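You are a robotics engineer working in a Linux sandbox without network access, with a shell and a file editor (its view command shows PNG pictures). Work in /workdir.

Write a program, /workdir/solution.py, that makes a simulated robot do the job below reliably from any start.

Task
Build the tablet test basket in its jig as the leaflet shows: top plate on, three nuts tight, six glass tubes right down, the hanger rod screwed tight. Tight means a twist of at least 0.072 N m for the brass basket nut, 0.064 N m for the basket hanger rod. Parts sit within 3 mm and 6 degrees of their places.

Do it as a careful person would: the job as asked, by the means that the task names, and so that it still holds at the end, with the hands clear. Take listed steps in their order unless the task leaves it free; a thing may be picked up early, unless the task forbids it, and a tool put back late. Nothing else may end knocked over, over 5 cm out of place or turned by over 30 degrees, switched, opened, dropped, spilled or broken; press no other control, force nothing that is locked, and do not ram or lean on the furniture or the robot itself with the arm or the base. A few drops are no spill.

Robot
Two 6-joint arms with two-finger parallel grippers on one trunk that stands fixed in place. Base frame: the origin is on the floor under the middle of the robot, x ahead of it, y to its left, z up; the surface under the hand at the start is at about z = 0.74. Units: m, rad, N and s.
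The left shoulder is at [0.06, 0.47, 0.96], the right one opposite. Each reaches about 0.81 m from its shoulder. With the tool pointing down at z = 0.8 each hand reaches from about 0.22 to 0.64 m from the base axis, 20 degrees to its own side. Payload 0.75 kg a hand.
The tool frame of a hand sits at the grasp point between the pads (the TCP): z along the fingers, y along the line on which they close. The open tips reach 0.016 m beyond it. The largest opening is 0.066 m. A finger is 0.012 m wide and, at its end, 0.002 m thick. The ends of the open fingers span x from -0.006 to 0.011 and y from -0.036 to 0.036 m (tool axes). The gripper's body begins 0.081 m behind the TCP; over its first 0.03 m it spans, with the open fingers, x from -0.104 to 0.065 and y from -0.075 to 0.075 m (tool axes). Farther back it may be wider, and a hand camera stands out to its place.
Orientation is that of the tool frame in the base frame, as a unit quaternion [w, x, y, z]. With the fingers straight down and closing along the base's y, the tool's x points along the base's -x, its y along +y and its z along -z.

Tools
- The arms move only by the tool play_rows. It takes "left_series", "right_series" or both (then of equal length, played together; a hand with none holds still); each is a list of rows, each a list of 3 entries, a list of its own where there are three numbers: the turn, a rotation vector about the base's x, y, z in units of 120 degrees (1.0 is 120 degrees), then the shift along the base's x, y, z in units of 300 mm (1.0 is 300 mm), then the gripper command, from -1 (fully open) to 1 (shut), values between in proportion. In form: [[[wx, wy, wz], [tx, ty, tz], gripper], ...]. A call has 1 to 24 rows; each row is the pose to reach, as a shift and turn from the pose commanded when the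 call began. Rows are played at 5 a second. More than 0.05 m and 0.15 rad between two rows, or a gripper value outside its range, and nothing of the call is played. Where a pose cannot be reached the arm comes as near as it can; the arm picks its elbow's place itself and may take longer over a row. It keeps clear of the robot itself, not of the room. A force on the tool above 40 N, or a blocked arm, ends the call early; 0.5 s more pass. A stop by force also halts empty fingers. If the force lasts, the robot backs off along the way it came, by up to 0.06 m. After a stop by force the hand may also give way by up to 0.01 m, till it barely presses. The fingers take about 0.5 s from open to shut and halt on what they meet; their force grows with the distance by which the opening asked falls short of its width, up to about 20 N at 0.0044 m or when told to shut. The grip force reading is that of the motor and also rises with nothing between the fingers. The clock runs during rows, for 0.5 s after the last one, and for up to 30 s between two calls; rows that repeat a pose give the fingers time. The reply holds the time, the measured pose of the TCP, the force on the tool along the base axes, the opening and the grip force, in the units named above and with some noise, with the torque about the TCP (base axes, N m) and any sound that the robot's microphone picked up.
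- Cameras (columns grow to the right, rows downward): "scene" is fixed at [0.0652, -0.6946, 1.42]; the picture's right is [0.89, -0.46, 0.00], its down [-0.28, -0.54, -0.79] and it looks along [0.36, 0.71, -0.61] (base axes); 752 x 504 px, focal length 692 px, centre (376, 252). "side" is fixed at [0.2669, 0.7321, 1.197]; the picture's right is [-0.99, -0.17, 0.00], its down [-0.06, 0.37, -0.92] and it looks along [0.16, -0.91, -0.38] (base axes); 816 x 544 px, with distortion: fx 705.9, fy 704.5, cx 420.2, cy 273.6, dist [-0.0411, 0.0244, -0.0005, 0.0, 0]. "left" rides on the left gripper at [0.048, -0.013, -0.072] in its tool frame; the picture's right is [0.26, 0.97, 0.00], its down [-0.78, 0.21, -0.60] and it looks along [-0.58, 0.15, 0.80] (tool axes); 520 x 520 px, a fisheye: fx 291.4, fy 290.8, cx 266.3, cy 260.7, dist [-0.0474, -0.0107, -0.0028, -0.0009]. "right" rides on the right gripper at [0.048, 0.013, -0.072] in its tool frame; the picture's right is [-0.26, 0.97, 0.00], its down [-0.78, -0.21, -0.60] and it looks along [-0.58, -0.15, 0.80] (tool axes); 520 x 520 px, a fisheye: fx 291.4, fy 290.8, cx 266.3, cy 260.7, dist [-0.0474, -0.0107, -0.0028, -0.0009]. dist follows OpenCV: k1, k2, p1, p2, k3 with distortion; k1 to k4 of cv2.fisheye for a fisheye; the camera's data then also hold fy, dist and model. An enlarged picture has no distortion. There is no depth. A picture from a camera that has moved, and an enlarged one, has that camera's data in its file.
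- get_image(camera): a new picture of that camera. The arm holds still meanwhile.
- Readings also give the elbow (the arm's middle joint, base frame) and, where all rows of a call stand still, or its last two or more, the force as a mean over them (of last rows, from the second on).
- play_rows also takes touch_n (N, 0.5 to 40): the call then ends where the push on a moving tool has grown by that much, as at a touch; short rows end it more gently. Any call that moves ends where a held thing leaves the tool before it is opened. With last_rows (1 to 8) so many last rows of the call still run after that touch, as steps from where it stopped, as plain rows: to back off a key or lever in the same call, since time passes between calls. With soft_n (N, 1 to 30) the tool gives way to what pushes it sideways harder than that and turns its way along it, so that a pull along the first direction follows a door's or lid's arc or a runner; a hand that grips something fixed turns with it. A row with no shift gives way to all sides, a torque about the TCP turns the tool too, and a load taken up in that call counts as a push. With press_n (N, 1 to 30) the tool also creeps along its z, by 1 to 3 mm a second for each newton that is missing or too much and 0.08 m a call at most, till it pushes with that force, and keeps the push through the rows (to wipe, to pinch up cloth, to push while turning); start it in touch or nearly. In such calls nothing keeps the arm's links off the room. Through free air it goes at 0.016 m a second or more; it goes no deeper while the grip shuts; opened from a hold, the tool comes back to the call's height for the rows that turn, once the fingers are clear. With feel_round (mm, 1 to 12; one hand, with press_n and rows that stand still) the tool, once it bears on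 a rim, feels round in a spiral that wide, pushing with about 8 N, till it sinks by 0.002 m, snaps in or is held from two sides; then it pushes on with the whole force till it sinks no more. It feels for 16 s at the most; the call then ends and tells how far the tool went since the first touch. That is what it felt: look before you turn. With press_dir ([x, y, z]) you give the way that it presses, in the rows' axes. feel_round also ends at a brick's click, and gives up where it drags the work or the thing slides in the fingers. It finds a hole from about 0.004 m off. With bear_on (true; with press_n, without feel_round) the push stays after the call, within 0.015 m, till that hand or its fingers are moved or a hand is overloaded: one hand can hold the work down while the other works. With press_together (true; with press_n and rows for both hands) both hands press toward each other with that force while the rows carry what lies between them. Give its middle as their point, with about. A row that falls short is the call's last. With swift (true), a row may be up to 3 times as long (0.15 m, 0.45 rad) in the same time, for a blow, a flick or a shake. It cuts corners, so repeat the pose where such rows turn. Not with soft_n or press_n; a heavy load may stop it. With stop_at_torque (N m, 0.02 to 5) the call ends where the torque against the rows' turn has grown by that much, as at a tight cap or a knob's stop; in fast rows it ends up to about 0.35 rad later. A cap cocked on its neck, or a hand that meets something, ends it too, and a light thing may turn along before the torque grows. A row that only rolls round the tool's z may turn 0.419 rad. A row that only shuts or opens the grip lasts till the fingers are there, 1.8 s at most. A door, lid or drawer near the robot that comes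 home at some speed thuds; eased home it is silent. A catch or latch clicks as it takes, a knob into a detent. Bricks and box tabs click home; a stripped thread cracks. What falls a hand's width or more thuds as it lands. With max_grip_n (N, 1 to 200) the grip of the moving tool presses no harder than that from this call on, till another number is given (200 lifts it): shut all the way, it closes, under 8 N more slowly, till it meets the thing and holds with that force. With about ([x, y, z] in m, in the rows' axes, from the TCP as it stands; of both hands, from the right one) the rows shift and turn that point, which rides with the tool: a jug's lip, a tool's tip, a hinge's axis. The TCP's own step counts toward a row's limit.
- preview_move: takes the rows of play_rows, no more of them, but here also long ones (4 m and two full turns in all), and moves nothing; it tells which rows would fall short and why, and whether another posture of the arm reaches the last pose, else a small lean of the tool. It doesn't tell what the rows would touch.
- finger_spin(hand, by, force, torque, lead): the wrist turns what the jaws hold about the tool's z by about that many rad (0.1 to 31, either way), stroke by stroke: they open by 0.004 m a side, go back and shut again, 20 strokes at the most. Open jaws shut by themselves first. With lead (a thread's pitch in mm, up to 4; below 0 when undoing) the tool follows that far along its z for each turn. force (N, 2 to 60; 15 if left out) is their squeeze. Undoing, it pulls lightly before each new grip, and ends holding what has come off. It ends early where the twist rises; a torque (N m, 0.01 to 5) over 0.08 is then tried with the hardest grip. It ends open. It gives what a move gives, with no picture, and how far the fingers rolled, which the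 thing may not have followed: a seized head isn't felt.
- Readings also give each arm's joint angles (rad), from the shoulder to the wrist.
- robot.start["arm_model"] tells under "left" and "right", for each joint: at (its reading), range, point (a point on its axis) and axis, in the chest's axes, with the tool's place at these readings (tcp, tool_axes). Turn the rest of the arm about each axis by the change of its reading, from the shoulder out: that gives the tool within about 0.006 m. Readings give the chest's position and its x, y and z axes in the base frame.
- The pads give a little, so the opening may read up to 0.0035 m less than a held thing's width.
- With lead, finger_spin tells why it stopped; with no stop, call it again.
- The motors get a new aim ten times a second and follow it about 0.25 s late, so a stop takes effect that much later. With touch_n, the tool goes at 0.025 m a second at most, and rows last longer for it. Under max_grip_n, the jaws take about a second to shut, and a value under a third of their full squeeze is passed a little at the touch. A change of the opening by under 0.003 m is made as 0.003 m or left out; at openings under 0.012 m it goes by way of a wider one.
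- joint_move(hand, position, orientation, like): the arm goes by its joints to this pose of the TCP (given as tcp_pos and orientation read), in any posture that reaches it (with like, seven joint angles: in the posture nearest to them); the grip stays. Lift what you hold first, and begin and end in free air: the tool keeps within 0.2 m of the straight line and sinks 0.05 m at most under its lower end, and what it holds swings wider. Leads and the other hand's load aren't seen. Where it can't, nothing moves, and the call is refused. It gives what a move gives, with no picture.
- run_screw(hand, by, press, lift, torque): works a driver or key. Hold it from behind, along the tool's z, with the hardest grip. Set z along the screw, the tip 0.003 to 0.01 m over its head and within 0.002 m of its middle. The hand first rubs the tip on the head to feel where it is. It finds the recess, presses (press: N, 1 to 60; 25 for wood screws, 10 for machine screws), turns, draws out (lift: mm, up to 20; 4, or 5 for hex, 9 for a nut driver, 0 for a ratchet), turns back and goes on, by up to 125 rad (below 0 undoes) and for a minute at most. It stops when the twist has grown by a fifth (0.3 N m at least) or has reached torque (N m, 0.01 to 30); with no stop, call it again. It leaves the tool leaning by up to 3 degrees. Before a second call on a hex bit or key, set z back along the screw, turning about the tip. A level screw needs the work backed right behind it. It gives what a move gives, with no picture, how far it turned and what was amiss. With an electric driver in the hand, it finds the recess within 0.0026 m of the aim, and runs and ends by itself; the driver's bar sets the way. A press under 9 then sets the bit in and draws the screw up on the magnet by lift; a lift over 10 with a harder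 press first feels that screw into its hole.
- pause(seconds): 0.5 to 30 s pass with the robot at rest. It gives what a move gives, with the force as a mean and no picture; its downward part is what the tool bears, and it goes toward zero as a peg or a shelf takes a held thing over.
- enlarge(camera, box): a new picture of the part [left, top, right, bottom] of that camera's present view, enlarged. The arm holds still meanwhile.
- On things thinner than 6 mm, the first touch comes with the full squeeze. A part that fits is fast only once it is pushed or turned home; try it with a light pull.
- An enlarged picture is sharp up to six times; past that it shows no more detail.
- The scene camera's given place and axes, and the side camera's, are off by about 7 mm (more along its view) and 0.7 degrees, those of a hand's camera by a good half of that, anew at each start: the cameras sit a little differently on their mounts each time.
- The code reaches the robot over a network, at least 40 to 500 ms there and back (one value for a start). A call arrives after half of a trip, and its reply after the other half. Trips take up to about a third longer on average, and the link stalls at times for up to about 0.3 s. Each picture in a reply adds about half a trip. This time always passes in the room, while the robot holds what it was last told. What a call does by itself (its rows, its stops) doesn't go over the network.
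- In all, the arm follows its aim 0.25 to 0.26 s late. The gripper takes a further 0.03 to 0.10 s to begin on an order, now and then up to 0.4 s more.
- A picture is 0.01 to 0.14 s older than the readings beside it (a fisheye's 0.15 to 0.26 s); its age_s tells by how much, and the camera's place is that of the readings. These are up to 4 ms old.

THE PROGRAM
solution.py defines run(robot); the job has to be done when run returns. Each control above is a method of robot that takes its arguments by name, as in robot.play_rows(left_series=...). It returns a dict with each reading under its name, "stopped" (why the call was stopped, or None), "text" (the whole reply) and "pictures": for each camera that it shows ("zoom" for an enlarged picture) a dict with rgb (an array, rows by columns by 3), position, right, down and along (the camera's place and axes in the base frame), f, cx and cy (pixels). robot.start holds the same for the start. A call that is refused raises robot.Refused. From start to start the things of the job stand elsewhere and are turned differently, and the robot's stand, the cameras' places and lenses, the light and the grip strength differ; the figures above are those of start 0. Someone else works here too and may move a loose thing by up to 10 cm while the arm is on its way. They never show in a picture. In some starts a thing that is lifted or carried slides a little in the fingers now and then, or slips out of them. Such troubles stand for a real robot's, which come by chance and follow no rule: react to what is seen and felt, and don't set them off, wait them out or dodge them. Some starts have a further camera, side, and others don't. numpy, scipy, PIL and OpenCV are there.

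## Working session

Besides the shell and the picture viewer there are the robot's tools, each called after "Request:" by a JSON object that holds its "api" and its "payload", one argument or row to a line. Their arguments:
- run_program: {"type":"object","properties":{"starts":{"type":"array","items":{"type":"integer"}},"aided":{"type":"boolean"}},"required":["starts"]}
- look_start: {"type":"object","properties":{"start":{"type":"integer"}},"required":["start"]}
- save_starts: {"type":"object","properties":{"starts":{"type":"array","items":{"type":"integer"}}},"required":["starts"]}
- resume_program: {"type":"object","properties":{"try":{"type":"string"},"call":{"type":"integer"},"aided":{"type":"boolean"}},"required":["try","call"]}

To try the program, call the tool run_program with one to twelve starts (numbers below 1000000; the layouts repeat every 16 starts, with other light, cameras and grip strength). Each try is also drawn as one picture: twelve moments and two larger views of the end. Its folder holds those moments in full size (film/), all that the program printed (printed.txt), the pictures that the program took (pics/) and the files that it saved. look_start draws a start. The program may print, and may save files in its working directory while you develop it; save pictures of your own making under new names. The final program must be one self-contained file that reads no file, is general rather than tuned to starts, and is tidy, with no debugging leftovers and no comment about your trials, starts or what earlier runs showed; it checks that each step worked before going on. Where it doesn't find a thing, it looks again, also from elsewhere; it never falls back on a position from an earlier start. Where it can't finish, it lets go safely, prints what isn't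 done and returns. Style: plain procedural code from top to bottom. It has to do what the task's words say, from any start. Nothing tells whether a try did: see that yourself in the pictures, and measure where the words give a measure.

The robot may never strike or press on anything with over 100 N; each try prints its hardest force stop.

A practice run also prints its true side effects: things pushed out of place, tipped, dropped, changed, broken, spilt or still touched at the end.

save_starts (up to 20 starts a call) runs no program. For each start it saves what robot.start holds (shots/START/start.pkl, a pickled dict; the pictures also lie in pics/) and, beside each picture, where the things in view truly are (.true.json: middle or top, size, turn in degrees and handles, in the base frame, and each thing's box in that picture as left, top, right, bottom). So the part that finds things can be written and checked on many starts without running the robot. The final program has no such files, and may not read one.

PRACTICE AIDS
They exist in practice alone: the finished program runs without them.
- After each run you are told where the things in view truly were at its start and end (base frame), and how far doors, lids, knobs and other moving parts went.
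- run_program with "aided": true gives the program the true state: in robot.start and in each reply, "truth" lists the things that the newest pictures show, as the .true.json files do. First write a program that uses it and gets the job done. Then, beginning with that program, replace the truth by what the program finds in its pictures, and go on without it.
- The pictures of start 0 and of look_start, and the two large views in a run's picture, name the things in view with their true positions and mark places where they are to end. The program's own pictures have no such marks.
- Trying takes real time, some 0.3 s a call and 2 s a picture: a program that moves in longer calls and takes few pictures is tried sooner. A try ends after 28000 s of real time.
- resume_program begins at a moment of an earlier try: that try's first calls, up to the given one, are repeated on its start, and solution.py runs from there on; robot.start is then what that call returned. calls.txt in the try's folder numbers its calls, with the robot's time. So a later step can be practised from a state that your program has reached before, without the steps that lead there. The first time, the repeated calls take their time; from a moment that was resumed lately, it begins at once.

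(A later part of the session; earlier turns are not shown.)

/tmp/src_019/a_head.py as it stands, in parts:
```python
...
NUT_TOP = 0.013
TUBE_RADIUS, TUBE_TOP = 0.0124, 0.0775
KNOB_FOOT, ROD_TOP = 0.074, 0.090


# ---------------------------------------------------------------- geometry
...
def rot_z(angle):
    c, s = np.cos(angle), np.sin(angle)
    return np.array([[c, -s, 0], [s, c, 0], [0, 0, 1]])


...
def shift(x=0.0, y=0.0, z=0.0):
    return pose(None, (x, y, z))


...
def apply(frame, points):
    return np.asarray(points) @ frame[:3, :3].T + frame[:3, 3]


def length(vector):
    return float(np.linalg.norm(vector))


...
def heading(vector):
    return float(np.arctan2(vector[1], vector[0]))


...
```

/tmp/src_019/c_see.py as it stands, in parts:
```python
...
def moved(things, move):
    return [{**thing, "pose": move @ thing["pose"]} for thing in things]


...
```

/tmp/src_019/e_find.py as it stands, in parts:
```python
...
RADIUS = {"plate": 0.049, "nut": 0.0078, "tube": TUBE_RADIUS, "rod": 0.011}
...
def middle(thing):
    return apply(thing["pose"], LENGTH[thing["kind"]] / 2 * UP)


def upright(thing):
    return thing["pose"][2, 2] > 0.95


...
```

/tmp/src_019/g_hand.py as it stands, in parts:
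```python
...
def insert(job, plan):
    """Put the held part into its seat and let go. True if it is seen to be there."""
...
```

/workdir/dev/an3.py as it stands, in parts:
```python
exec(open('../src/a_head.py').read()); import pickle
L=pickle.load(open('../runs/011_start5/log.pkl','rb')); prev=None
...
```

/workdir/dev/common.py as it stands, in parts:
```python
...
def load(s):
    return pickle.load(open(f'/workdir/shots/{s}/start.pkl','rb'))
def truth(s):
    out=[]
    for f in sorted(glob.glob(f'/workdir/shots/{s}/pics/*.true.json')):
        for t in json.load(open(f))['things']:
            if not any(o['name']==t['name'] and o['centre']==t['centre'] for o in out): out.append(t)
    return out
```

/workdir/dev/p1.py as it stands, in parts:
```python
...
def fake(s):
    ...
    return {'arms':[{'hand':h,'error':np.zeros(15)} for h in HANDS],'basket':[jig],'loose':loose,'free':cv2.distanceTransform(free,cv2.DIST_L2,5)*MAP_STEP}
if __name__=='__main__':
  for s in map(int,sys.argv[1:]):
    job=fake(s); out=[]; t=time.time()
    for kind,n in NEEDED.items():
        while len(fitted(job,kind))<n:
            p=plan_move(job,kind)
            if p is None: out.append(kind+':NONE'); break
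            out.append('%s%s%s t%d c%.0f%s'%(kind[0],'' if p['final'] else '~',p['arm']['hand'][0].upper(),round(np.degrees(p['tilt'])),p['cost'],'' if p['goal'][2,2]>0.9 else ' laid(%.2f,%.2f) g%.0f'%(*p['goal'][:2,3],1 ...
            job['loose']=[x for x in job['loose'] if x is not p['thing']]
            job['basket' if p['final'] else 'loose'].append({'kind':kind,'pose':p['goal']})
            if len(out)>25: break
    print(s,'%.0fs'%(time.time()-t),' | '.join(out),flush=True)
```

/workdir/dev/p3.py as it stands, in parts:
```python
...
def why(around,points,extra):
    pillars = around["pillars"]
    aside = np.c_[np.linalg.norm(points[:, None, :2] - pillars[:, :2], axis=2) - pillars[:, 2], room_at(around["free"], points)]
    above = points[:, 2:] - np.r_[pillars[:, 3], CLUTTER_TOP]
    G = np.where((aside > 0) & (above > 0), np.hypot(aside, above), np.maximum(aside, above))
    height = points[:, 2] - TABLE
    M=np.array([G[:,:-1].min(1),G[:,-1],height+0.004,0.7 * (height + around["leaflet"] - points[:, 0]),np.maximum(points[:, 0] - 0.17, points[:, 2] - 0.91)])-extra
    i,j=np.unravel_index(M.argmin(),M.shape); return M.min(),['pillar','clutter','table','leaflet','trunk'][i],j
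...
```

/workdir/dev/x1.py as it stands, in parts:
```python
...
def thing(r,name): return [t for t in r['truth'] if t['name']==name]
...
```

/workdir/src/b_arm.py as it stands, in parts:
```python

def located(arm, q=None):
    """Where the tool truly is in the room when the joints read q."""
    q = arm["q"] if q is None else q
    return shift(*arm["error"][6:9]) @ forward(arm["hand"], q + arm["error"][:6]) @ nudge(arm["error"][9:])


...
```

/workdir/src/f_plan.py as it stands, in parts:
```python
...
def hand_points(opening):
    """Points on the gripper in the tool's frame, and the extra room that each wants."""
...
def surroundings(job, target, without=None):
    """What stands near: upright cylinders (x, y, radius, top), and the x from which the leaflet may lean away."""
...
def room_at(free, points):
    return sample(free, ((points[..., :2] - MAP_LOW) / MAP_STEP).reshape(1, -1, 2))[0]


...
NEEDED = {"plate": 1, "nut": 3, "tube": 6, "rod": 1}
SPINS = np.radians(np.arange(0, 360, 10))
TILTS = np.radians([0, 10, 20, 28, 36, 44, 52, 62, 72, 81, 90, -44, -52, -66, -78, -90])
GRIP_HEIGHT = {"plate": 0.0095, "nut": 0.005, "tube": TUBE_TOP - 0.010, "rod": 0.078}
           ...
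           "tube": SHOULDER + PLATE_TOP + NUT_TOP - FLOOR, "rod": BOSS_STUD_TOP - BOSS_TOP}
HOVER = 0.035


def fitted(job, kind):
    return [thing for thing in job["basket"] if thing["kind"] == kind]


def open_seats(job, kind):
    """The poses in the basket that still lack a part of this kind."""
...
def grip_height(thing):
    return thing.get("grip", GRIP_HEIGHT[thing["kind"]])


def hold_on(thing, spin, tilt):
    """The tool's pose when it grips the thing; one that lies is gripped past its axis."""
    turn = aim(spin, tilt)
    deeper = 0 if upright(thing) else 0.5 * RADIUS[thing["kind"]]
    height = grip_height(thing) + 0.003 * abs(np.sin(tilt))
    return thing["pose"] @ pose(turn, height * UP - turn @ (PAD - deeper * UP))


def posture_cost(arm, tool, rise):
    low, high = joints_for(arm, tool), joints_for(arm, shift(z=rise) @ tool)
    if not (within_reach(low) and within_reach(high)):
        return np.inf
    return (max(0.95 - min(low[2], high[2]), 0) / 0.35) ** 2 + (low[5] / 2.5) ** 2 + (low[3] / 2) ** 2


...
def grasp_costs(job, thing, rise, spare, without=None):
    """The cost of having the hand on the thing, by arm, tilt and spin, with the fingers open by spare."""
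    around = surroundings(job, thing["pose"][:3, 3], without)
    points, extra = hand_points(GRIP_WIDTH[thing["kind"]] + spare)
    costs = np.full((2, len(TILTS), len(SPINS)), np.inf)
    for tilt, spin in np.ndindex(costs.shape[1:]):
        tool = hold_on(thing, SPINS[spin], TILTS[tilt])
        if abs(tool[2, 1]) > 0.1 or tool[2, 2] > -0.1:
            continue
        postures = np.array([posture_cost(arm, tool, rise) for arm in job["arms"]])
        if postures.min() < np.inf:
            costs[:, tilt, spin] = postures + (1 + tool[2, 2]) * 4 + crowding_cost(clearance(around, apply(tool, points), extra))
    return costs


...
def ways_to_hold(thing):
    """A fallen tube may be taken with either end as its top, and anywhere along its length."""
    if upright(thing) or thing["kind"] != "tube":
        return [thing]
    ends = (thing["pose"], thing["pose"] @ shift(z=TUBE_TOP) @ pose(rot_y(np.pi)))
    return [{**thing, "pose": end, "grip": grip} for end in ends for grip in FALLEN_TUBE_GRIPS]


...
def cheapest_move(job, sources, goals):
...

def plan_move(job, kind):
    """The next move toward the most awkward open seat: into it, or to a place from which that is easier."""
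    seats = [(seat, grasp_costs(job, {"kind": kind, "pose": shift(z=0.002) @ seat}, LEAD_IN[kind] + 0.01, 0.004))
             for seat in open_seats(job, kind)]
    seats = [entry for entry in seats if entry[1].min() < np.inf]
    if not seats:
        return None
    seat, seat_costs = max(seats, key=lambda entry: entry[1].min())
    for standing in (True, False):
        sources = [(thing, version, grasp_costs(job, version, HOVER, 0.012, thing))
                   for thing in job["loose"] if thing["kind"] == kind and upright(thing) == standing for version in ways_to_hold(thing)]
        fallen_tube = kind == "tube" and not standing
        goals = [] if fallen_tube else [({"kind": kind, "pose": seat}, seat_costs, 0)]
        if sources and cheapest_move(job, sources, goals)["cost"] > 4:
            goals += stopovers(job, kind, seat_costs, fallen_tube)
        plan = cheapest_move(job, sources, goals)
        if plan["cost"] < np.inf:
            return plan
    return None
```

```bash
cd /workdir; python3 - <<'EOF'
import sys; sys.path.insert(0,'dev')
import common
print([t for t in common.truth(0) if 'hanger' in t['name']])
p='src/f_plan.py'; s=open(p).read()
s=s.replace("-44, -52, -66, -78, -90","-44, -52, -60, -70, -80, -90")
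s=s.replace('''def plan_move(job, kind):
    """The next move toward the most awkward open seat: into it, or to a place from which that is easier."""
''','''def loose(job, kind):
    return [thing for thing in job["loose"] if thing["kind"] == kind]


def plan_move(job, kind, things):
    """The next move of one of the things toward the most awkward open seat: into it, or to a place on the way."""
''')
s=s.replace('''for thing in job["loose"] if thing["kind"] == kind and upright(thing) == standing for version''','''for thing in things if upright(thing) == standing for version''')
s+='''

def shut_in_later(job):
    """The fallen tubes that no hand could reach once the plate and its nuts are on."""
    later = {**job, "loose": [], "basket": job["basket"] + [{"kind": "plate", "pose": seat @ shift(z=NUT_TOP)} for seat in open_seats(job, "plate")]}
    return [thing for thing in loose(job, "tube") if not upright(thing)
            and min(grasp_costs(later, version, HOVER, 0.012).min() for version in ways_to_hold(thing)) > 6]


def plan_slide(job, kind):
    """A short slide of the rod in its stand that opens the way to a part of this kind, or None."""
    best = {"cost": np.inf}
    for rod in filter(upright, loose(job, "rod")):
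        others = [thing for thing in job["loose"] if thing is not rod]
        source = (rod, rod, grasp_costs(job, rod, HOVER, 0.012, rod))
        for angle in np.radians(np.arange(0, 360, 45)):
            goal = moved([rod], shift(*SLIDE * rot_z(angle)[:, 0]))[0]
            spot, trial = goal["pose"][:3, 3], {**job, "loose": others + [goal]}
            if room_at(job["free"], spot + 0.02 * rot_z(angle)[:, 0])[0] > 0.012 and all(
                    length((middle(thing) - spot)[:2]) > STAND_RADIUS + RADIUS[thing["kind"]] + 0.008 for thing in others):
                onward = min([grasp_costs(trial, thing, HOVER, 0.012, thing).min() for thing in loose(job, kind)] + [np.inf])
                plan = cheapest_move(job, [source], [(goal, grasp_costs(trial, goal, HOVER, 0.012, goal), onward)])
                best = min(best, plan, key=lambda entry: entry["cost"])
    return best if best["cost"] < np.inf else None
'''
s=s.replace("HOVER = 0.035\n","HOVER = 0.035\nSLIDE = 0.035\n")
open(p,'w').write(s)
p='src/a_head.py'; s=open(p).read()
s=s.replace("KNOB_FOOT, ROD_TOP = 0.074, 0.090\n","KNOB_FOOT, ROD_TOP = 0.074, 0.090\nSTAND_RADIUS = 0.022\n")
s=s.replace("\n\n\n\ndef located","\n\n\ndef located")
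open(p,'w').write(s)
p='src/b_arm.py'; s=open(p).read(); print(repr(s[:30]))
p='dev/p1.py'; s=open(p).read()
s=s[:s.index("if __name__")]+'''if __name__=='__main__':
  for s in map(int,sys.argv[1:]):
    job=fake(s); out=[]; t=time.time()
    def do(p,kind):
        out.append('%s%s%s t%d c%.0f%s'%(kind[0],'' if p['final'] else '~',p['arm']['hand'][0].upper(),round(np.degrees(p['tilt'])),p['cost'],'' if p['final'] else ' (%.2f,%.2f)'%(*p['goal'][:2,3],)+('' if p['goal'][2,2]>0.9 else 'g%.0f'%(1e3*grip_height(p['version'])))))
        job['loose']=[x for x in job['loose'] if x is not p['thing']]
        job['basket' if p['final'] else 'loose'].append({'kind':kind,'pose':p['goal']})
    sh=shut_in_later(job)
    if sh:
        p=plan_move(job,'tube',sh)
        if p: do(p,'tube')
        else: out.append('early NONE')
    for kind,n in NEEDED.items():
        while len(fitted(job,kind))<n:
            p=plan_move(job,kind,loose(job,kind))
            if p is None:
                p=plan_slide(job,kind)
                if p is None: out.append(kind+':NONE'); break
                do(p,'rod')
            else: do(p,kind)
            if len(out)>25: break
    print(s,'%.0fs'%(time.time()-t),' | '.join(out),flush=True)
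'''
open(p,'w').write(s)
EOF
cd dev; (python3 p1.py 0 1 9 > /tmp/a.txt & python3 p1.py 10 14 4 > /tmp/b.txt; wait); cat /tmp/a.txt /tmp/b.txt
```

```text
[{'name': 'basket hanger rod', 'centre': [0.544, 0.142, 0.79], 'size': [0.022, 0.022, 0.09], 'yaw': 98.0, 'tilt': 0, 'foot_top_z': [0.745, 0.835], 'box': [222, 273, 237, 312]}, {'name': 'hanger stand', 'centre': [0.544, 0.142, 0.753], 'size': [0.052, 0.052, 0.026], 'yaw': -82.0, 'tilt': 0, 'foot_top_z': [0.74, 0.766], 'box': [216, 255, 247, 288]}]
'\n\ndef located(arm, q=None):\n  '
0 24s pR t20 c1 | nL t28 c2 | nL t36 c5 | r~L t10 c1 (0.54,0.18) | nL t28 c4 | tL t36 c4 | tR t28 c3 | tL t36 c4 | tR t28 c3 | tR t20 c3 | t~R t90 c12 (0.28,0.02)g11 | t~L t52 c11 (0.30,-0.14) | tR t20 c5 | rL t28 c1
1 21s pL t0 c0 | nL t0 c1 | nL t0 c1 | nL t0 c1 | tL t10 c2 | tL t28 c3 | tL t20 c3 | tL t28 c3 | t~R t0 c4 (0.31,-0.03) | tL t10 c2 | t~R t90 c11 (0.26,-0.10)g39 | t~L t-60 c9 (0.30,0.19) | tL t10 c3 | rL t0 c0
9 27s pL t20 c1 | nL t20 c2 | nL t20 c2 | nL t28 c2 | tR t36 c4 | t~R t0 c6 (0.33,-0.00) | tL t28 c3 | tR t28 c3 | t~R t0 c5 (0.33,-0.00) | tL t28 c3 | t~R t0 c5 (0.33,-0.00) | tL t10 c2 | t~R t-80 c12 (0.28,0.09)g25 | t~R t-52 c11 (0.30,-0.08) | tL t10 c5 | rL t20 c1
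10 27s early NONE | pL t0 c0 | nL t0 c1 | nL t0 c1 | nL t0 c1 | tL t10 c2 | tL t28 c3 | tL t36 c4 | t~R t0 c6 (0.33,-0.00) | tL t10 c3 | t~R t0 c4 (0.33,-0.00) | tL t10 c2 | tube:NONE | rL t0 c0
14 25s pL t10 c0 | nL t20 c1 | nL t10 c1 | nL t0 c1 | tL t28 c4 | t~R t0 c6 (0.33,-0.00) | tL t20 c4 | tL t36 c5 | tL t36 c5 | t~R t28 c5 (0.33,-0.00) | tL t10 c2 | t~R t90 c10 (0.25,-0.08)g53 | t~L t-52 c9 (0.30,0.15) | tL t10 c3 | rL t10 c0
4 21s pL t0 c0 | nL t10 c1 | nL t0 c1 | nL t10 c3 | tL t10 c3 | tL t28 c3 | tL t20 c3 | tL t36 c4 | t~R t0 c4 (0.33,0.01) | tL t10 c2 | t~R t90 c11 (0.25,-0.08)g68 | t~L t-60 c9 (0.30,0.21) | tL t10 c3 | rL t10 c0
```

```bash
cd /workdir; sed -i 's/STAND_RADIUS = 0.022/STAND_RADIUS = 0.026/' src/a_head.py; ls runs/012_start10; cd dev; cat > p5.py <<'EOF'
exec(open('p3.py').read().split("for s in map")[0])
print([(s,[t['yaw'] for t in common.truth(s) if t['name']=='basket frame']) for s in range(16)])
for f in glob.glob('/workdir/runs/012_start*/job_*.pkl'):
    j=pickle.load(open(f,'rb')); j=j[1] if isinstance(j,tuple) else j
    print(f,np.degrees(heading(j['basket'][0]['pose'][:,0])))
job=fake(10)
ly=[t for t in job['loose'] if t['kind']=='tube' and not upright(t)][0]
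print([(t['kind'],middle(t)[:2]) for t in job['loose']])
pts,ex=hand_points(0.0248+0.012)
for v in ways_to_hold(ly):
    around=surroundings(job,v['pose'][:3,3],ly)
    for t in (52,62,72,81,90,-90,-80,-70,-60):
      for roll in (0,10,20,-10,-20):
        best=None
        for sp in np.radians(np.arange(0,360,10)):
            tool=hold_on(v,sp,np.radians(t))
            if tool[2,2]<0 and (best is None or abs(tool[2,1])<abs(best[2,1])): best=tool; bs=sp
        best=hold_on(v,bs+np.radians(roll),np.radians(t))
        g,w,j=why(around,apply(best,pts),ex)
        pc=np.array([posture_cost(a,best,HOVER) for a in job['arms']])
        if pc.min()<99 and g>-0.006: print('  ',v['pose'][:3,2],'%.0f'%(v['grip']*1e3),t,roll,'gap %.1f %s'%(g*1e3,w),pts[j]*1e3,'post',pc)
EOF
python3 p5.py
```

```text
calls.txt
film
film.png
job_survey.pkl
log.pkl
pics
printed.txt
solution.py
[(0, [-90.0]), (1, [-90.0]), (2, [-90.0]), (3, [-90.0]), (4, [-90.0]), (5, [-90.0]), (6, [-90.0]), (7, [-90.0]), (8, [-90.0]), (9, [-90.0]), (10, [-90.0]), (11, [-90.0]), (12, [-90.0]), (13, [-90.0]), (14, [-90.0]), (15, [-90.0])]Traceback (most recent call last):
  File "/workdir/dev/p5.py", line 5, in <module>
    print(f,np.degrees(heading(j['basket'][0]['pose'][:,0])))
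                               ~^^^^^^^^^^
KeyError: 'basket'
```

```bash
cd /workdir/dev; sed -i "s#012_start\*/job_\*.pkl#019_start*/job_1[0-2]*.pkl#" p5.py; python3 p5.py | cut -c1-400
```

```text
[(0, [-90.0]), (1, [-90.0]), (2, [-90.0]), (3, [-90.0]), (4, [-90.0]), (5, [-90.0]), (6, [-90.0]), (7, [-90.0]), (8, [-90.0]), (9, [-90.0]), (10, [-90.0]), (11, [-90.0]), (12, [-90.0]), (13, [-90.0]), (14, [-90.0]), (15, [-90.0])]
/workdir/runs/019_start5/job_100.pkl -0.0184538903781757
/workdir/runs/019_start5/job_123.pkl -0.0184538903781757
/workdir/runs/019_start6/job_119.pkl 0.3072616254479389
/workdir/runs/019_start6/job_103.pkl 0.3072616254479389
/workdir/runs/019_start7/job_100.pkl 0.39448098456676595
/workdir/runs/019_start7/job_118.pkl 0.39448098456676595
/workdir/runs/019_start13/job_101.pkl -0.5667942226571355
/workdir/runs/019_start13/job_120.pkl -0.5667942226571355
/workdir/runs/019_start12/job_100.pkl -0.9505543761395032
/workdir/runs/019_start12/job_118.pkl -0.9505543761395032
/workdir/runs/019_start3/job_101.pkl -0.9430397851961038
/workdir/runs/019_start3/job_120.pkl -0.9430397851961038
[('plate', array([0.38, 0.35])), ('tube', array([0.3 , 0.04])), ('tube', array([ 0.44, -0.06])), ('tube', array([ 0.45, -0.2 ])), ('tube', array([0.53, 0.08])), ('tube', array([ 0.5 , -0.06])), ('tube', array([ 0.46, -0.14])), ('nut', array([0.51, 0.46])), ('nut', array([0.44, 0.25])), ('nut', array([0.54, 0.23])), ('rod', array([0.53, 0.34]))]
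   [ 0. -1.  0.] 68 90 20 gap 2.6 clutter [-12.05 -33.9  -14.  ] post [0.6 inf]
   [ 0. -1.  0.] 68 -90 20 gap 3.0 clutter [-15.6  38.4 -24. ] post [1.31  inf]
   [ 0. -1.  0.] 53 90 20 gap -2.4 clutter [ 17.4 -33.9 -14. ] post [0.22  inf]
   [ 0. -1.  0.] 53 -90 20 gap -2.4 clutter [-12.05  33.9  -14.  ] post [1.08  inf]
   [ 0. -1.  0.] 39 90 10 gap -3.7 pillar [ 66. -30. -70.] post [ 1. inf]
   [ 0. -1.  0.] 39 90 20 gap -2.4 clutter [  2.67 -33.9  -14.  ] post [0.09  inf]
   [ 0. -1.  0.] 39 -90 10 gap -1.8 clutter [-9.21 30.3  -6.  ] post [1.45  inf]
   [ 0. -1.  0.] 39 -90 20 gap -2.4 clutter [-12.05  33.9  -14.  ] post [1.03  inf]
   [ 0. -1.  0.] 39 -80 20 gap -4.3 pillar [-35.  75. -81.] post [1.67  inf]
   [ 0. -1.  0.] 25 81 20 gap -3.5 pillar [ 66. -15. -70.] post [0.34  inf]
   [ 0. -1.  0.] 25 90 10 gap -5.5 pillar [ 45. -30. -70.] post [0.44  inf]
   [ 0. -1.  0.] 25 90 20 gap -3.6 pillar [ 45. -15. -70.] post [0.09  inf]
   [ 0. -1.  0.] 25 -90 10 gap -1.8 clutter [-9.21 30.3  -6.  ] post [1.06  inf]
   [ 0. -1.  0.] 25 -90 20 gap -4.5 pillar [-35.    18.75 -81.  ] post [1.02  inf]
   [ 0. -1.  0.] 25 -80 20 gap -2.4 clutter [ 17.4   21.34 -14.  ] post [1.26  inf]
   [ 0. -1.  0.] 11 81 20 gap -5.7 pillar [ 45. -15. -70.] post [0.13  inf]
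   [ 0. -1.  0.] 11 90 10 gap -1.8 clutter [ -9.21 -30.3   -6.  ] post [0.19  inf]
   [ 0. -1.  0.] 11 90 20 gap -6.0 pillar [ 29.4  -25.26 -54.  ] post [0.09  inf]
   [ 0. -1.  0.] 11 -90 10 gap -2.0 pillar [-20.93  45.15 -39.  ] post [0.89  inf]
   [ 0. -1.  0.] 11 -80 20 gap -2.4 clutter [ 17.4   21.34 -14.  ] post [1.11  inf]
   [-0.  1. -0.] 68 52 0 gap -5.1 pillar [ 15.73  45.15 -39.  ] post [0.53  inf]
   [-0.  1. -0.] 68 52 -10 gap -3.8 pillar [ 15.73  45.15 -39.  ] post [0.48  inf]
   [-0.  1. -0.] 68 62 10 gap -2.8 pillar [ 10.85  51.9  -54.  ] post [0.64  inf]
   [-0.  1. -0.] 68 62 -10 gap -4.1 pillar [  6.57  45.15 -39.  ] post [0.52  inf]
   [-0.  1. -0.] 68 72 10 gap -2.7 pillar [  1.58  51.9  -54.  ] post [1.13  inf]
   [-0.  1. -0.] 68 72 -10 gap -4.4 pillar [ -2.6   45.15 -39.  ] post [0.64  inf]
   [-0.  1. -0.] 68 81 -10 gap -4.5 pillar [-11.76  45.15 -39.  ] post [0.76  inf]
   [-0.  1. -0.] 68 90 0 gap -5.8 pillar [-16.97  51.9  -54.  ] post [1.76  inf]
   [-0.  1. -0.] 68 90 -10 gap -3.5 pillar [-20.93  45.15 -39.  ] post [0.86  inf]
   [-0.  1. -0.] 68 -90 -10 gap -3.9 pillar [ 24.9  -45.15 -39.  ] post [0.13  inf]
   [-0.  1. -0.] 68 -90 -20 gap -5.7 pillar [ 29.4  -25.26 -54.  ] post [0.09  inf]
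   [-0.  1. -0.] 68 -80 0 gap -5.5 pillar [ 15.73 -45.15 -39.  ] post [0.29  inf]
   [-0.  1. -0.] 68 -80 -10 gap -4.1 pillar [ 15.73 -45.15 -39.  ] post [0.15  inf]
   [-0.  1. -0.] 68 -70 0 gap -5.5 pillar [  1.58 -51.9  -54.  ] post [0.26  inf]
   [-0.  1. -0.] 68 -70 10 gap -2.3 pillar [  1.58 -51.9  -54.  ] post [0.68  inf]
   [-0.  1. -0.] 68 -70 -10 gap -3.8 pillar [  6.57 -45.15 -39.  ] post [0.26  inf]
   [-0.  1. -0.] 68 -70 -20 gap -5.8 pillar [  1.58 -25.26 -54.  ] post [0.23  inf]
   [-0.  1. -0.] 68 -60 10 gap -2.6 pillar [ -7.7 -51.9 -54. ] post [0.37  inf]
   [-0.  1. -0.] 68 -60 -10 gap -3.3 pillar [ -2.6  -45.15 -39.  ] post [0.49  inf]
   [-0.  1. -0.] 53 52 0 gap -5.3 pillar [ -2.6   45.15 -39.  ] post [0.54  inf]
   [-0.  1. -0.] 53 52 -10 gap -5.6 pillar [ -2.6   45.15 -39.  ] post [0.49  inf]
   [-0.  1. -0.] 53 62 10 gap -3.6 pillar [ -7.7  51.9 -54. ] post [0.74  inf]
   [-0.  1. -0.] 53 72 0 gap -5.5 pillar [-20.93  45.15 -39.  ] post [0.67  inf]
   [-0.  1. -0.] 53 72 -10 gap -5.2 pillar [-20.93  45.15 -39.  ] post [0.66  inf]
   [-0.  1. -0.] 53 72 -20 gap -4.7 pillar [-15.6  38.4 -24. ] post [0.7 inf]
   [-0.  1. -0.] 53 81 0 gap -5.2 pillar [-26.25  51.9  -54.  ] post [1.04  inf]
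   [-0.  1. -0.] 53 81 -10 gap -2.7 pillar [-20.93  45.15 -39.  ] post [0.78  inf]
   [-0.  1. -0.] 53 81 -20 gap -4.9 pillar [-26.25  25.26 -54.  ] post [0.9 inf]
   [-0.  1. -0.] 53 90 -10 gap -1.8 clutter [-9.21 30.3  -6.  ] post [0.95  inf]
   [-0.  1. -0.] 53 90 -20 gap -4.6 pillar [-35.    18.75 -81.  ] post [1.02  inf]
   [-0.  1. -0.] 53 -90 -10 gap -3.6 pillar [ 45. -30. -70.] post [0.29  inf]
   [-0.  1. -0.] 53 -90 -20 gap -4.5 pillar [ 35.   -18.75 -81.  ] post [0.09  inf]
   [-0.  1. -0.] 53 -80 -10 gap -1.8 clutter [ -9.21 -30.3   -6.  ] post [0.14  inf]
   [-0.  1. -0.] 53 -80 -20 gap -5.8 pillar [ 29.4  -25.26 -54.  ] post [0.11  inf]
   [-0.  1. -0.] 53 -60 0 gap -5.9 pillar [ 10.85 -51.9  -54.  ] post [0.39  inf]
   [-0.  1. -0.] 53 -60 10 gap -4.1 pillar [ 10.85 -51.9  -54.  ] post [0.43  inf]
   [-0.  1. -0.] 53 -60 -10 gap -5.6 pillar [ 15.73 -45.15 -39.  ] post [0.46  inf]
   [-0.  1. -0.] 39 52 0 gap -5.5 pillar [-20.93  45.15 -39.  ] post [0.56  inf]
   [-0.  1. -0.] 39 62 0 gap -5.3 pillar [-16.97  51.9  -54.  ] post [0.61  inf]
   [-0.  1. -0.] 39 62 10 gap -4.4 pillar [-16.97  51.9  -54.  ] post [0.93  inf]
   [-0.  1. -0.] 39 62 -10 gap -4.8 pillar [-12.   37.5 -81. ] post [0.55  inf]
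   [-0.  1. -0.] 39 62 -20 gap -3.9 pillar [ 35.  75. -81.] post [0.51  inf]
   [-0.  1. -0.] 39 72 0 gap -5.4 pillar [-26.25  51.9  -54.  ] post [0.74  inf]
   [-0.  1. -0.] 39 72 -10 gap -2.4 clutter [-12.05  33.9  -14.  ] post [0.68  inf]
   [-0.  1. -0.] 39 72 -20 gap -3.2 clutter [-15.6  38.4 -24. ] post [0.73  inf]
   [-0.  1. -0.] 39 81 0 gap -1.2 clutter [-6.72 27.15  1.  ] post [1.5 inf]
   [-0.  1. -0.] 39 90 -10 gap -1.8 clutter [-9.21 30.3  -6.  ] post [1.22  inf]
   [-0.  1. -0.] 39 90 -20 gap -2.5 pillar [-12.  75. -81.] post [1.02  inf]
   [-0.  1. -0.] 39 -90 -10 gap -1.8 clutter [ -9.21 -30.3   -6.  ] post [0.67  inf]
   [-0.  1. -0.] 39 -90 -20 gap -2.4 clutter [ -4.69 -33.9  -14.  ] post [0.09  inf]
   [-0.  1. -0.] 39 -80 0 gap -1.2 clutter [ -6.72 -27.15   1.  ] post [1.05  inf]
   [-0.  1. -0.] 39 -80 -10 gap -5.4 pillar [ 35.  -37.5 -81. ] post [0.13  inf]
   [-0.  1. -0.] 39 -70 0 gap -4.1 pillar [ 29.4 -51.9 -54. ] post [0.27  inf]
   [-0.  1. -0.] 39 -70 -10 gap -2.4 clutter [ 17.4 -33.9 -14. ] post [0.22  inf]
   [-0.  1. -0.] 39 -70 -20 gap -3.2 clutter [ 20.4 -38.4 -24. ] post [0.19  inf]
   [-0.  1. -0.] 39 -60 0 gap -4.9 pillar [ 29.4 -51.9 -54. ] post [0.37  inf]
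   [-0.  1. -0.] 39 -60 10 gap -4.7 pillar [ 29.4 -51.9 -54. ] post [0.57  inf]
   [-0.  1. -0.] 39 -60 -20 gap -5.2 pillar [ 12.   -18.75 -81.  ] post [0.52  inf]
   [-0.  1. -0.] 25 52 0 gap -5.4 pillar [-26.25  51.9  -54.  ] post [0.57  inf]
   [-0.  1. -0.] 25 62 0 gap -1.8 clutter [-9.21 30.3  -6.  ] post [0.63  inf]
   [-0.  1. -0.] 25 62 -10 gap -2.4 clutter [-12.05  33.9  -14.  ] post [0.57  inf]
   [-0.  1. -0.] 25 62 -20 gap -3.2 clutter [-15.6   22.32 -24.  ] post [0.53  inf]
   [-0.  1. -0.] 25 72 0 gap -2.2 pillar [-35.    56.25 -81.  ] post [0.93  inf]
   [-0.  1. -0.] 25 72 -20 gap -5.6 pillar [-35.    18.75 -81.  ] post [0.75  inf]
   [-0.  1. -0.] 25 81 -10 gap -1.8 clutter [-9.21 30.3  -6.  ] post [0.86  inf]
   [-0.  1. -0.] 25 81 -20 gap -2.4 clutter [-12.05  21.34 -14.  ] post [0.92  inf]
   [-0.  1. -0.] 25 90 -10 gap -1.8 clutter [-9.21 30.3  -6.  ] post [1.79  inf]
   [-0.  1. -0.] 25 90 -20 gap -2.4 clutter [-12.05  33.9  -14.  ] post [1.03  inf]
   [-0.  1. -0.] 25 -90 -20 gap -3.6 pillar [ 66. -15. -70.] post [0.14  inf]
   [-0.  1. -0.] 25 -80 -10 gap -1.8 clutter [  6.93 -30.3   -6.  ] post [0.2 inf]
   [-0.  1. -0.] 25 -80 -20 gap -2.4 clutter [ 17.4  -21.34 -14.  ] post [0.1 inf]
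   [-0.  1. -0.] 25 -70 0 gap -1.8 clutter [ 15.  -30.3  -6. ] post [0.42  inf]
   [-0.  1. -0.] 25 -70 -10 gap -5.9 pillar [ 35.  -37.5 -81. ] post [0.21  inf]
   [-0.  1. -0.] 25 -60 0 gap -1.8 clutter [  6.93 -30.3   -6.  ] post [0.35  inf]
   [-0.  1. -0.] 25 -60 -10 gap -2.8 pillar [ 35.  -37.5 -81. ] post [0.39  inf]
   [-0.  1. -0.] 25 -60 -20 gap -3.2 clutter [ 20.4  -22.32 -24.  ] post [0.46  inf]
   [-0.  1. -0.] 11 52 0 gap -2.4 clutter [-12.05  33.9  -14.  ] post [0.59  inf]
   [-0.  1. -0.] 11 52 -10 gap -3.2 clutter [-15.6  38.4 -24. ] post [0.53  inf]
   [-0.  1. -0.] 11 62 0 gap -1.9 pillar [-35.    56.25 -81.  ] post [0.67  inf]
   [-0.  1. -0.] 11 62 -20 gap -3.2 clutter [-15.6   22.32 -24.  ] post [0.56  inf]
   [-0.  1. -0.] 11 72 0 gap -1.8 clutter [-9.21 30.3  -6.  ] post [1.31  inf]
   [-0.  1. -0.] 11 72 -10 gap -4.6 pillar [-50.  30. -95.] post [0.73  inf]
   [-0.  1. -0.] 11 72 -20 gap -3.5 pillar [-50.  15. -95.] post [0.78  inf]
   [-0.  1. -0.] 11 81 -10 gap -1.8 clutter [-9.21 30.3  -6.  ] post [1.07  inf]
   [-0.  1. -0.] 11 81 -20 gap -2.4 clutter [-12.05  21.34 -14.  ] post [0.94  inf]
   [-0.  1. -0.] 11 90 -20 gap -2.4 clutter [-12.05  33.9  -14.  ] post [1.17  inf]
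   [-0.  1. -0.] 11 -90 -20 gap -1.6 clutter [ 17.4 -33.9 -14. ] post [0.37  inf]
   [-0.  1. -0.] 11 -80 -10 gap -3.0 pillar [ 66. -30. -70.] post [0.43  inf]
   [-0.  1. -0.] 11 -80 -20 gap -5.7 pillar [ 66. -30. -70.] post [0.09  inf]
   [-0.  1. -0.] 11 -70 0 gap -1.8 clutter [ 15.  -30.3  -6. ] post [0.76  inf]
   [-0.  1. -0.] 11 -70 -10 gap -2.4 clutter [ 17.4 -33.9 -14. ] post [0.19  inf]
   [-0.  1. -0.] 11 -70 -20 gap -3.3 pillar [ 66. -30. -70.] post [0.16  inf]
   [-0.  1. -0.] 11 -60 0 gap -1.8 clutter [ 15.  -30.3  -6. ] post [0.34  inf]
   [-0.  1. -0.] 11 -60 -10 gap -4.0 pillar [ 35.  -37.5 -81. ] post [0.36  inf]
   [-0.  1. -0.] 11 -60 -20 gap -5.8 pillar [ 45. -30. -70.] post [0.41  inf]
```

```bash
cd /workdir; sed -i 's/abs(tool\[2, 1\]) > 0.1 /abs(tool[2, 1]) > 0.36 /; s/else 0.5 \* RADIUS\[thing\["kind"\]\]/else 0.4 * RADIUS[thing["kind"]]/' src/f_plan.py; cd dev; sed -i 's/    sh=shut_in_later(job)/    sh=shut_in_later(job); out.append("shut %d"%len(sh)); sh=[]/' p1.py; (python3 p1.py 0 1 9 > /tmp/a.txt & python3 p1.py 10 14 4 2 > /tmp/b.txt; wait); cat /tmp/a.txt /tmp/b.txt | sed -E 's/\| [pn][LR] t[0-9]+ c[0-9]+ //g'
```

```text
0 37s shut 0 | r~L t10 c1 (0.54,0.18) | tL t36 c4 | tR t28 c3 | tL t36 c4 | tR t28 c3 | tR t20 c3 | t~R t90 c12 (0.28,-0.04)g39 | t~L t-60 c11 (0.30,0.13) | tR t20 c5 | rL t28 c1
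1 32s shut 0 | tL t10 c2 | tL t28 c3 | tL t20 c3 | tL t28 c3 | t~R t0 c4 (0.31,-0.03) | tL t10 c2 | t~R t90 c11 (0.26,-0.10)g39 | t~L t-60 c9 (0.30,0.19) | tL t10 c3 | rL t0 c0
9 39s shut 0 | tR t36 c4 | t~R t0 c6 (0.33,-0.00) | tL t28 c3 | tR t28 c3 | t~R t0 c5 (0.33,-0.00) | tL t28 c3 | t~R t0 c5 (0.33,-0.00) | tL t10 c2 | t~R t-80 c12 (0.28,0.09)g25 | t~R t-52 c11 (0.30,-0.08) | tL t10 c5 | rL t20 c1
10 31s shut 1 | tL t10 c2 | tL t28 c3 | tL t36 c4 | t~R t0 c6 (0.33,-0.00) | tL t10 c3 | t~R t0 c4 (0.33,-0.00) | tL t10 c2 | tube:NONE | rL t0 c0
14 37s shut 0 | tL t28 c4 | t~R t0 c6 (0.33,-0.00) | tL t20 c4 | tL t36 c5 | tL t36 c5 | t~R t28 c5 (0.33,-0.00) | tL t10 c2 | t~R t90 c10 (0.25,-0.08)g53 | t~L t-52 c9 (0.30,0.15) | tL t10 c3 | rL t10 c0
4 33s shut 0 | tL t10 c3 | tL t28 c3 | tL t20 c3 | tL t36 c4 | t~R t0 c4 (0.33,0.01) | tL t10 c2 | t~R t90 c11 (0.25,-0.08)g68 | t~L t-60 c9 (0.30,0.21) | tL t10 c3 | rL t10 c0
2 21s shut 0 | tL t10 c2 | tL t28 c3 | tL t10 c2 | tL t28 c3 | t~R t0 c4 (0.27,0.01) | tL t10 c2 | t~R t62 c10 (0.30,0.06) | tL t10 c3 | rL t0 c0
```

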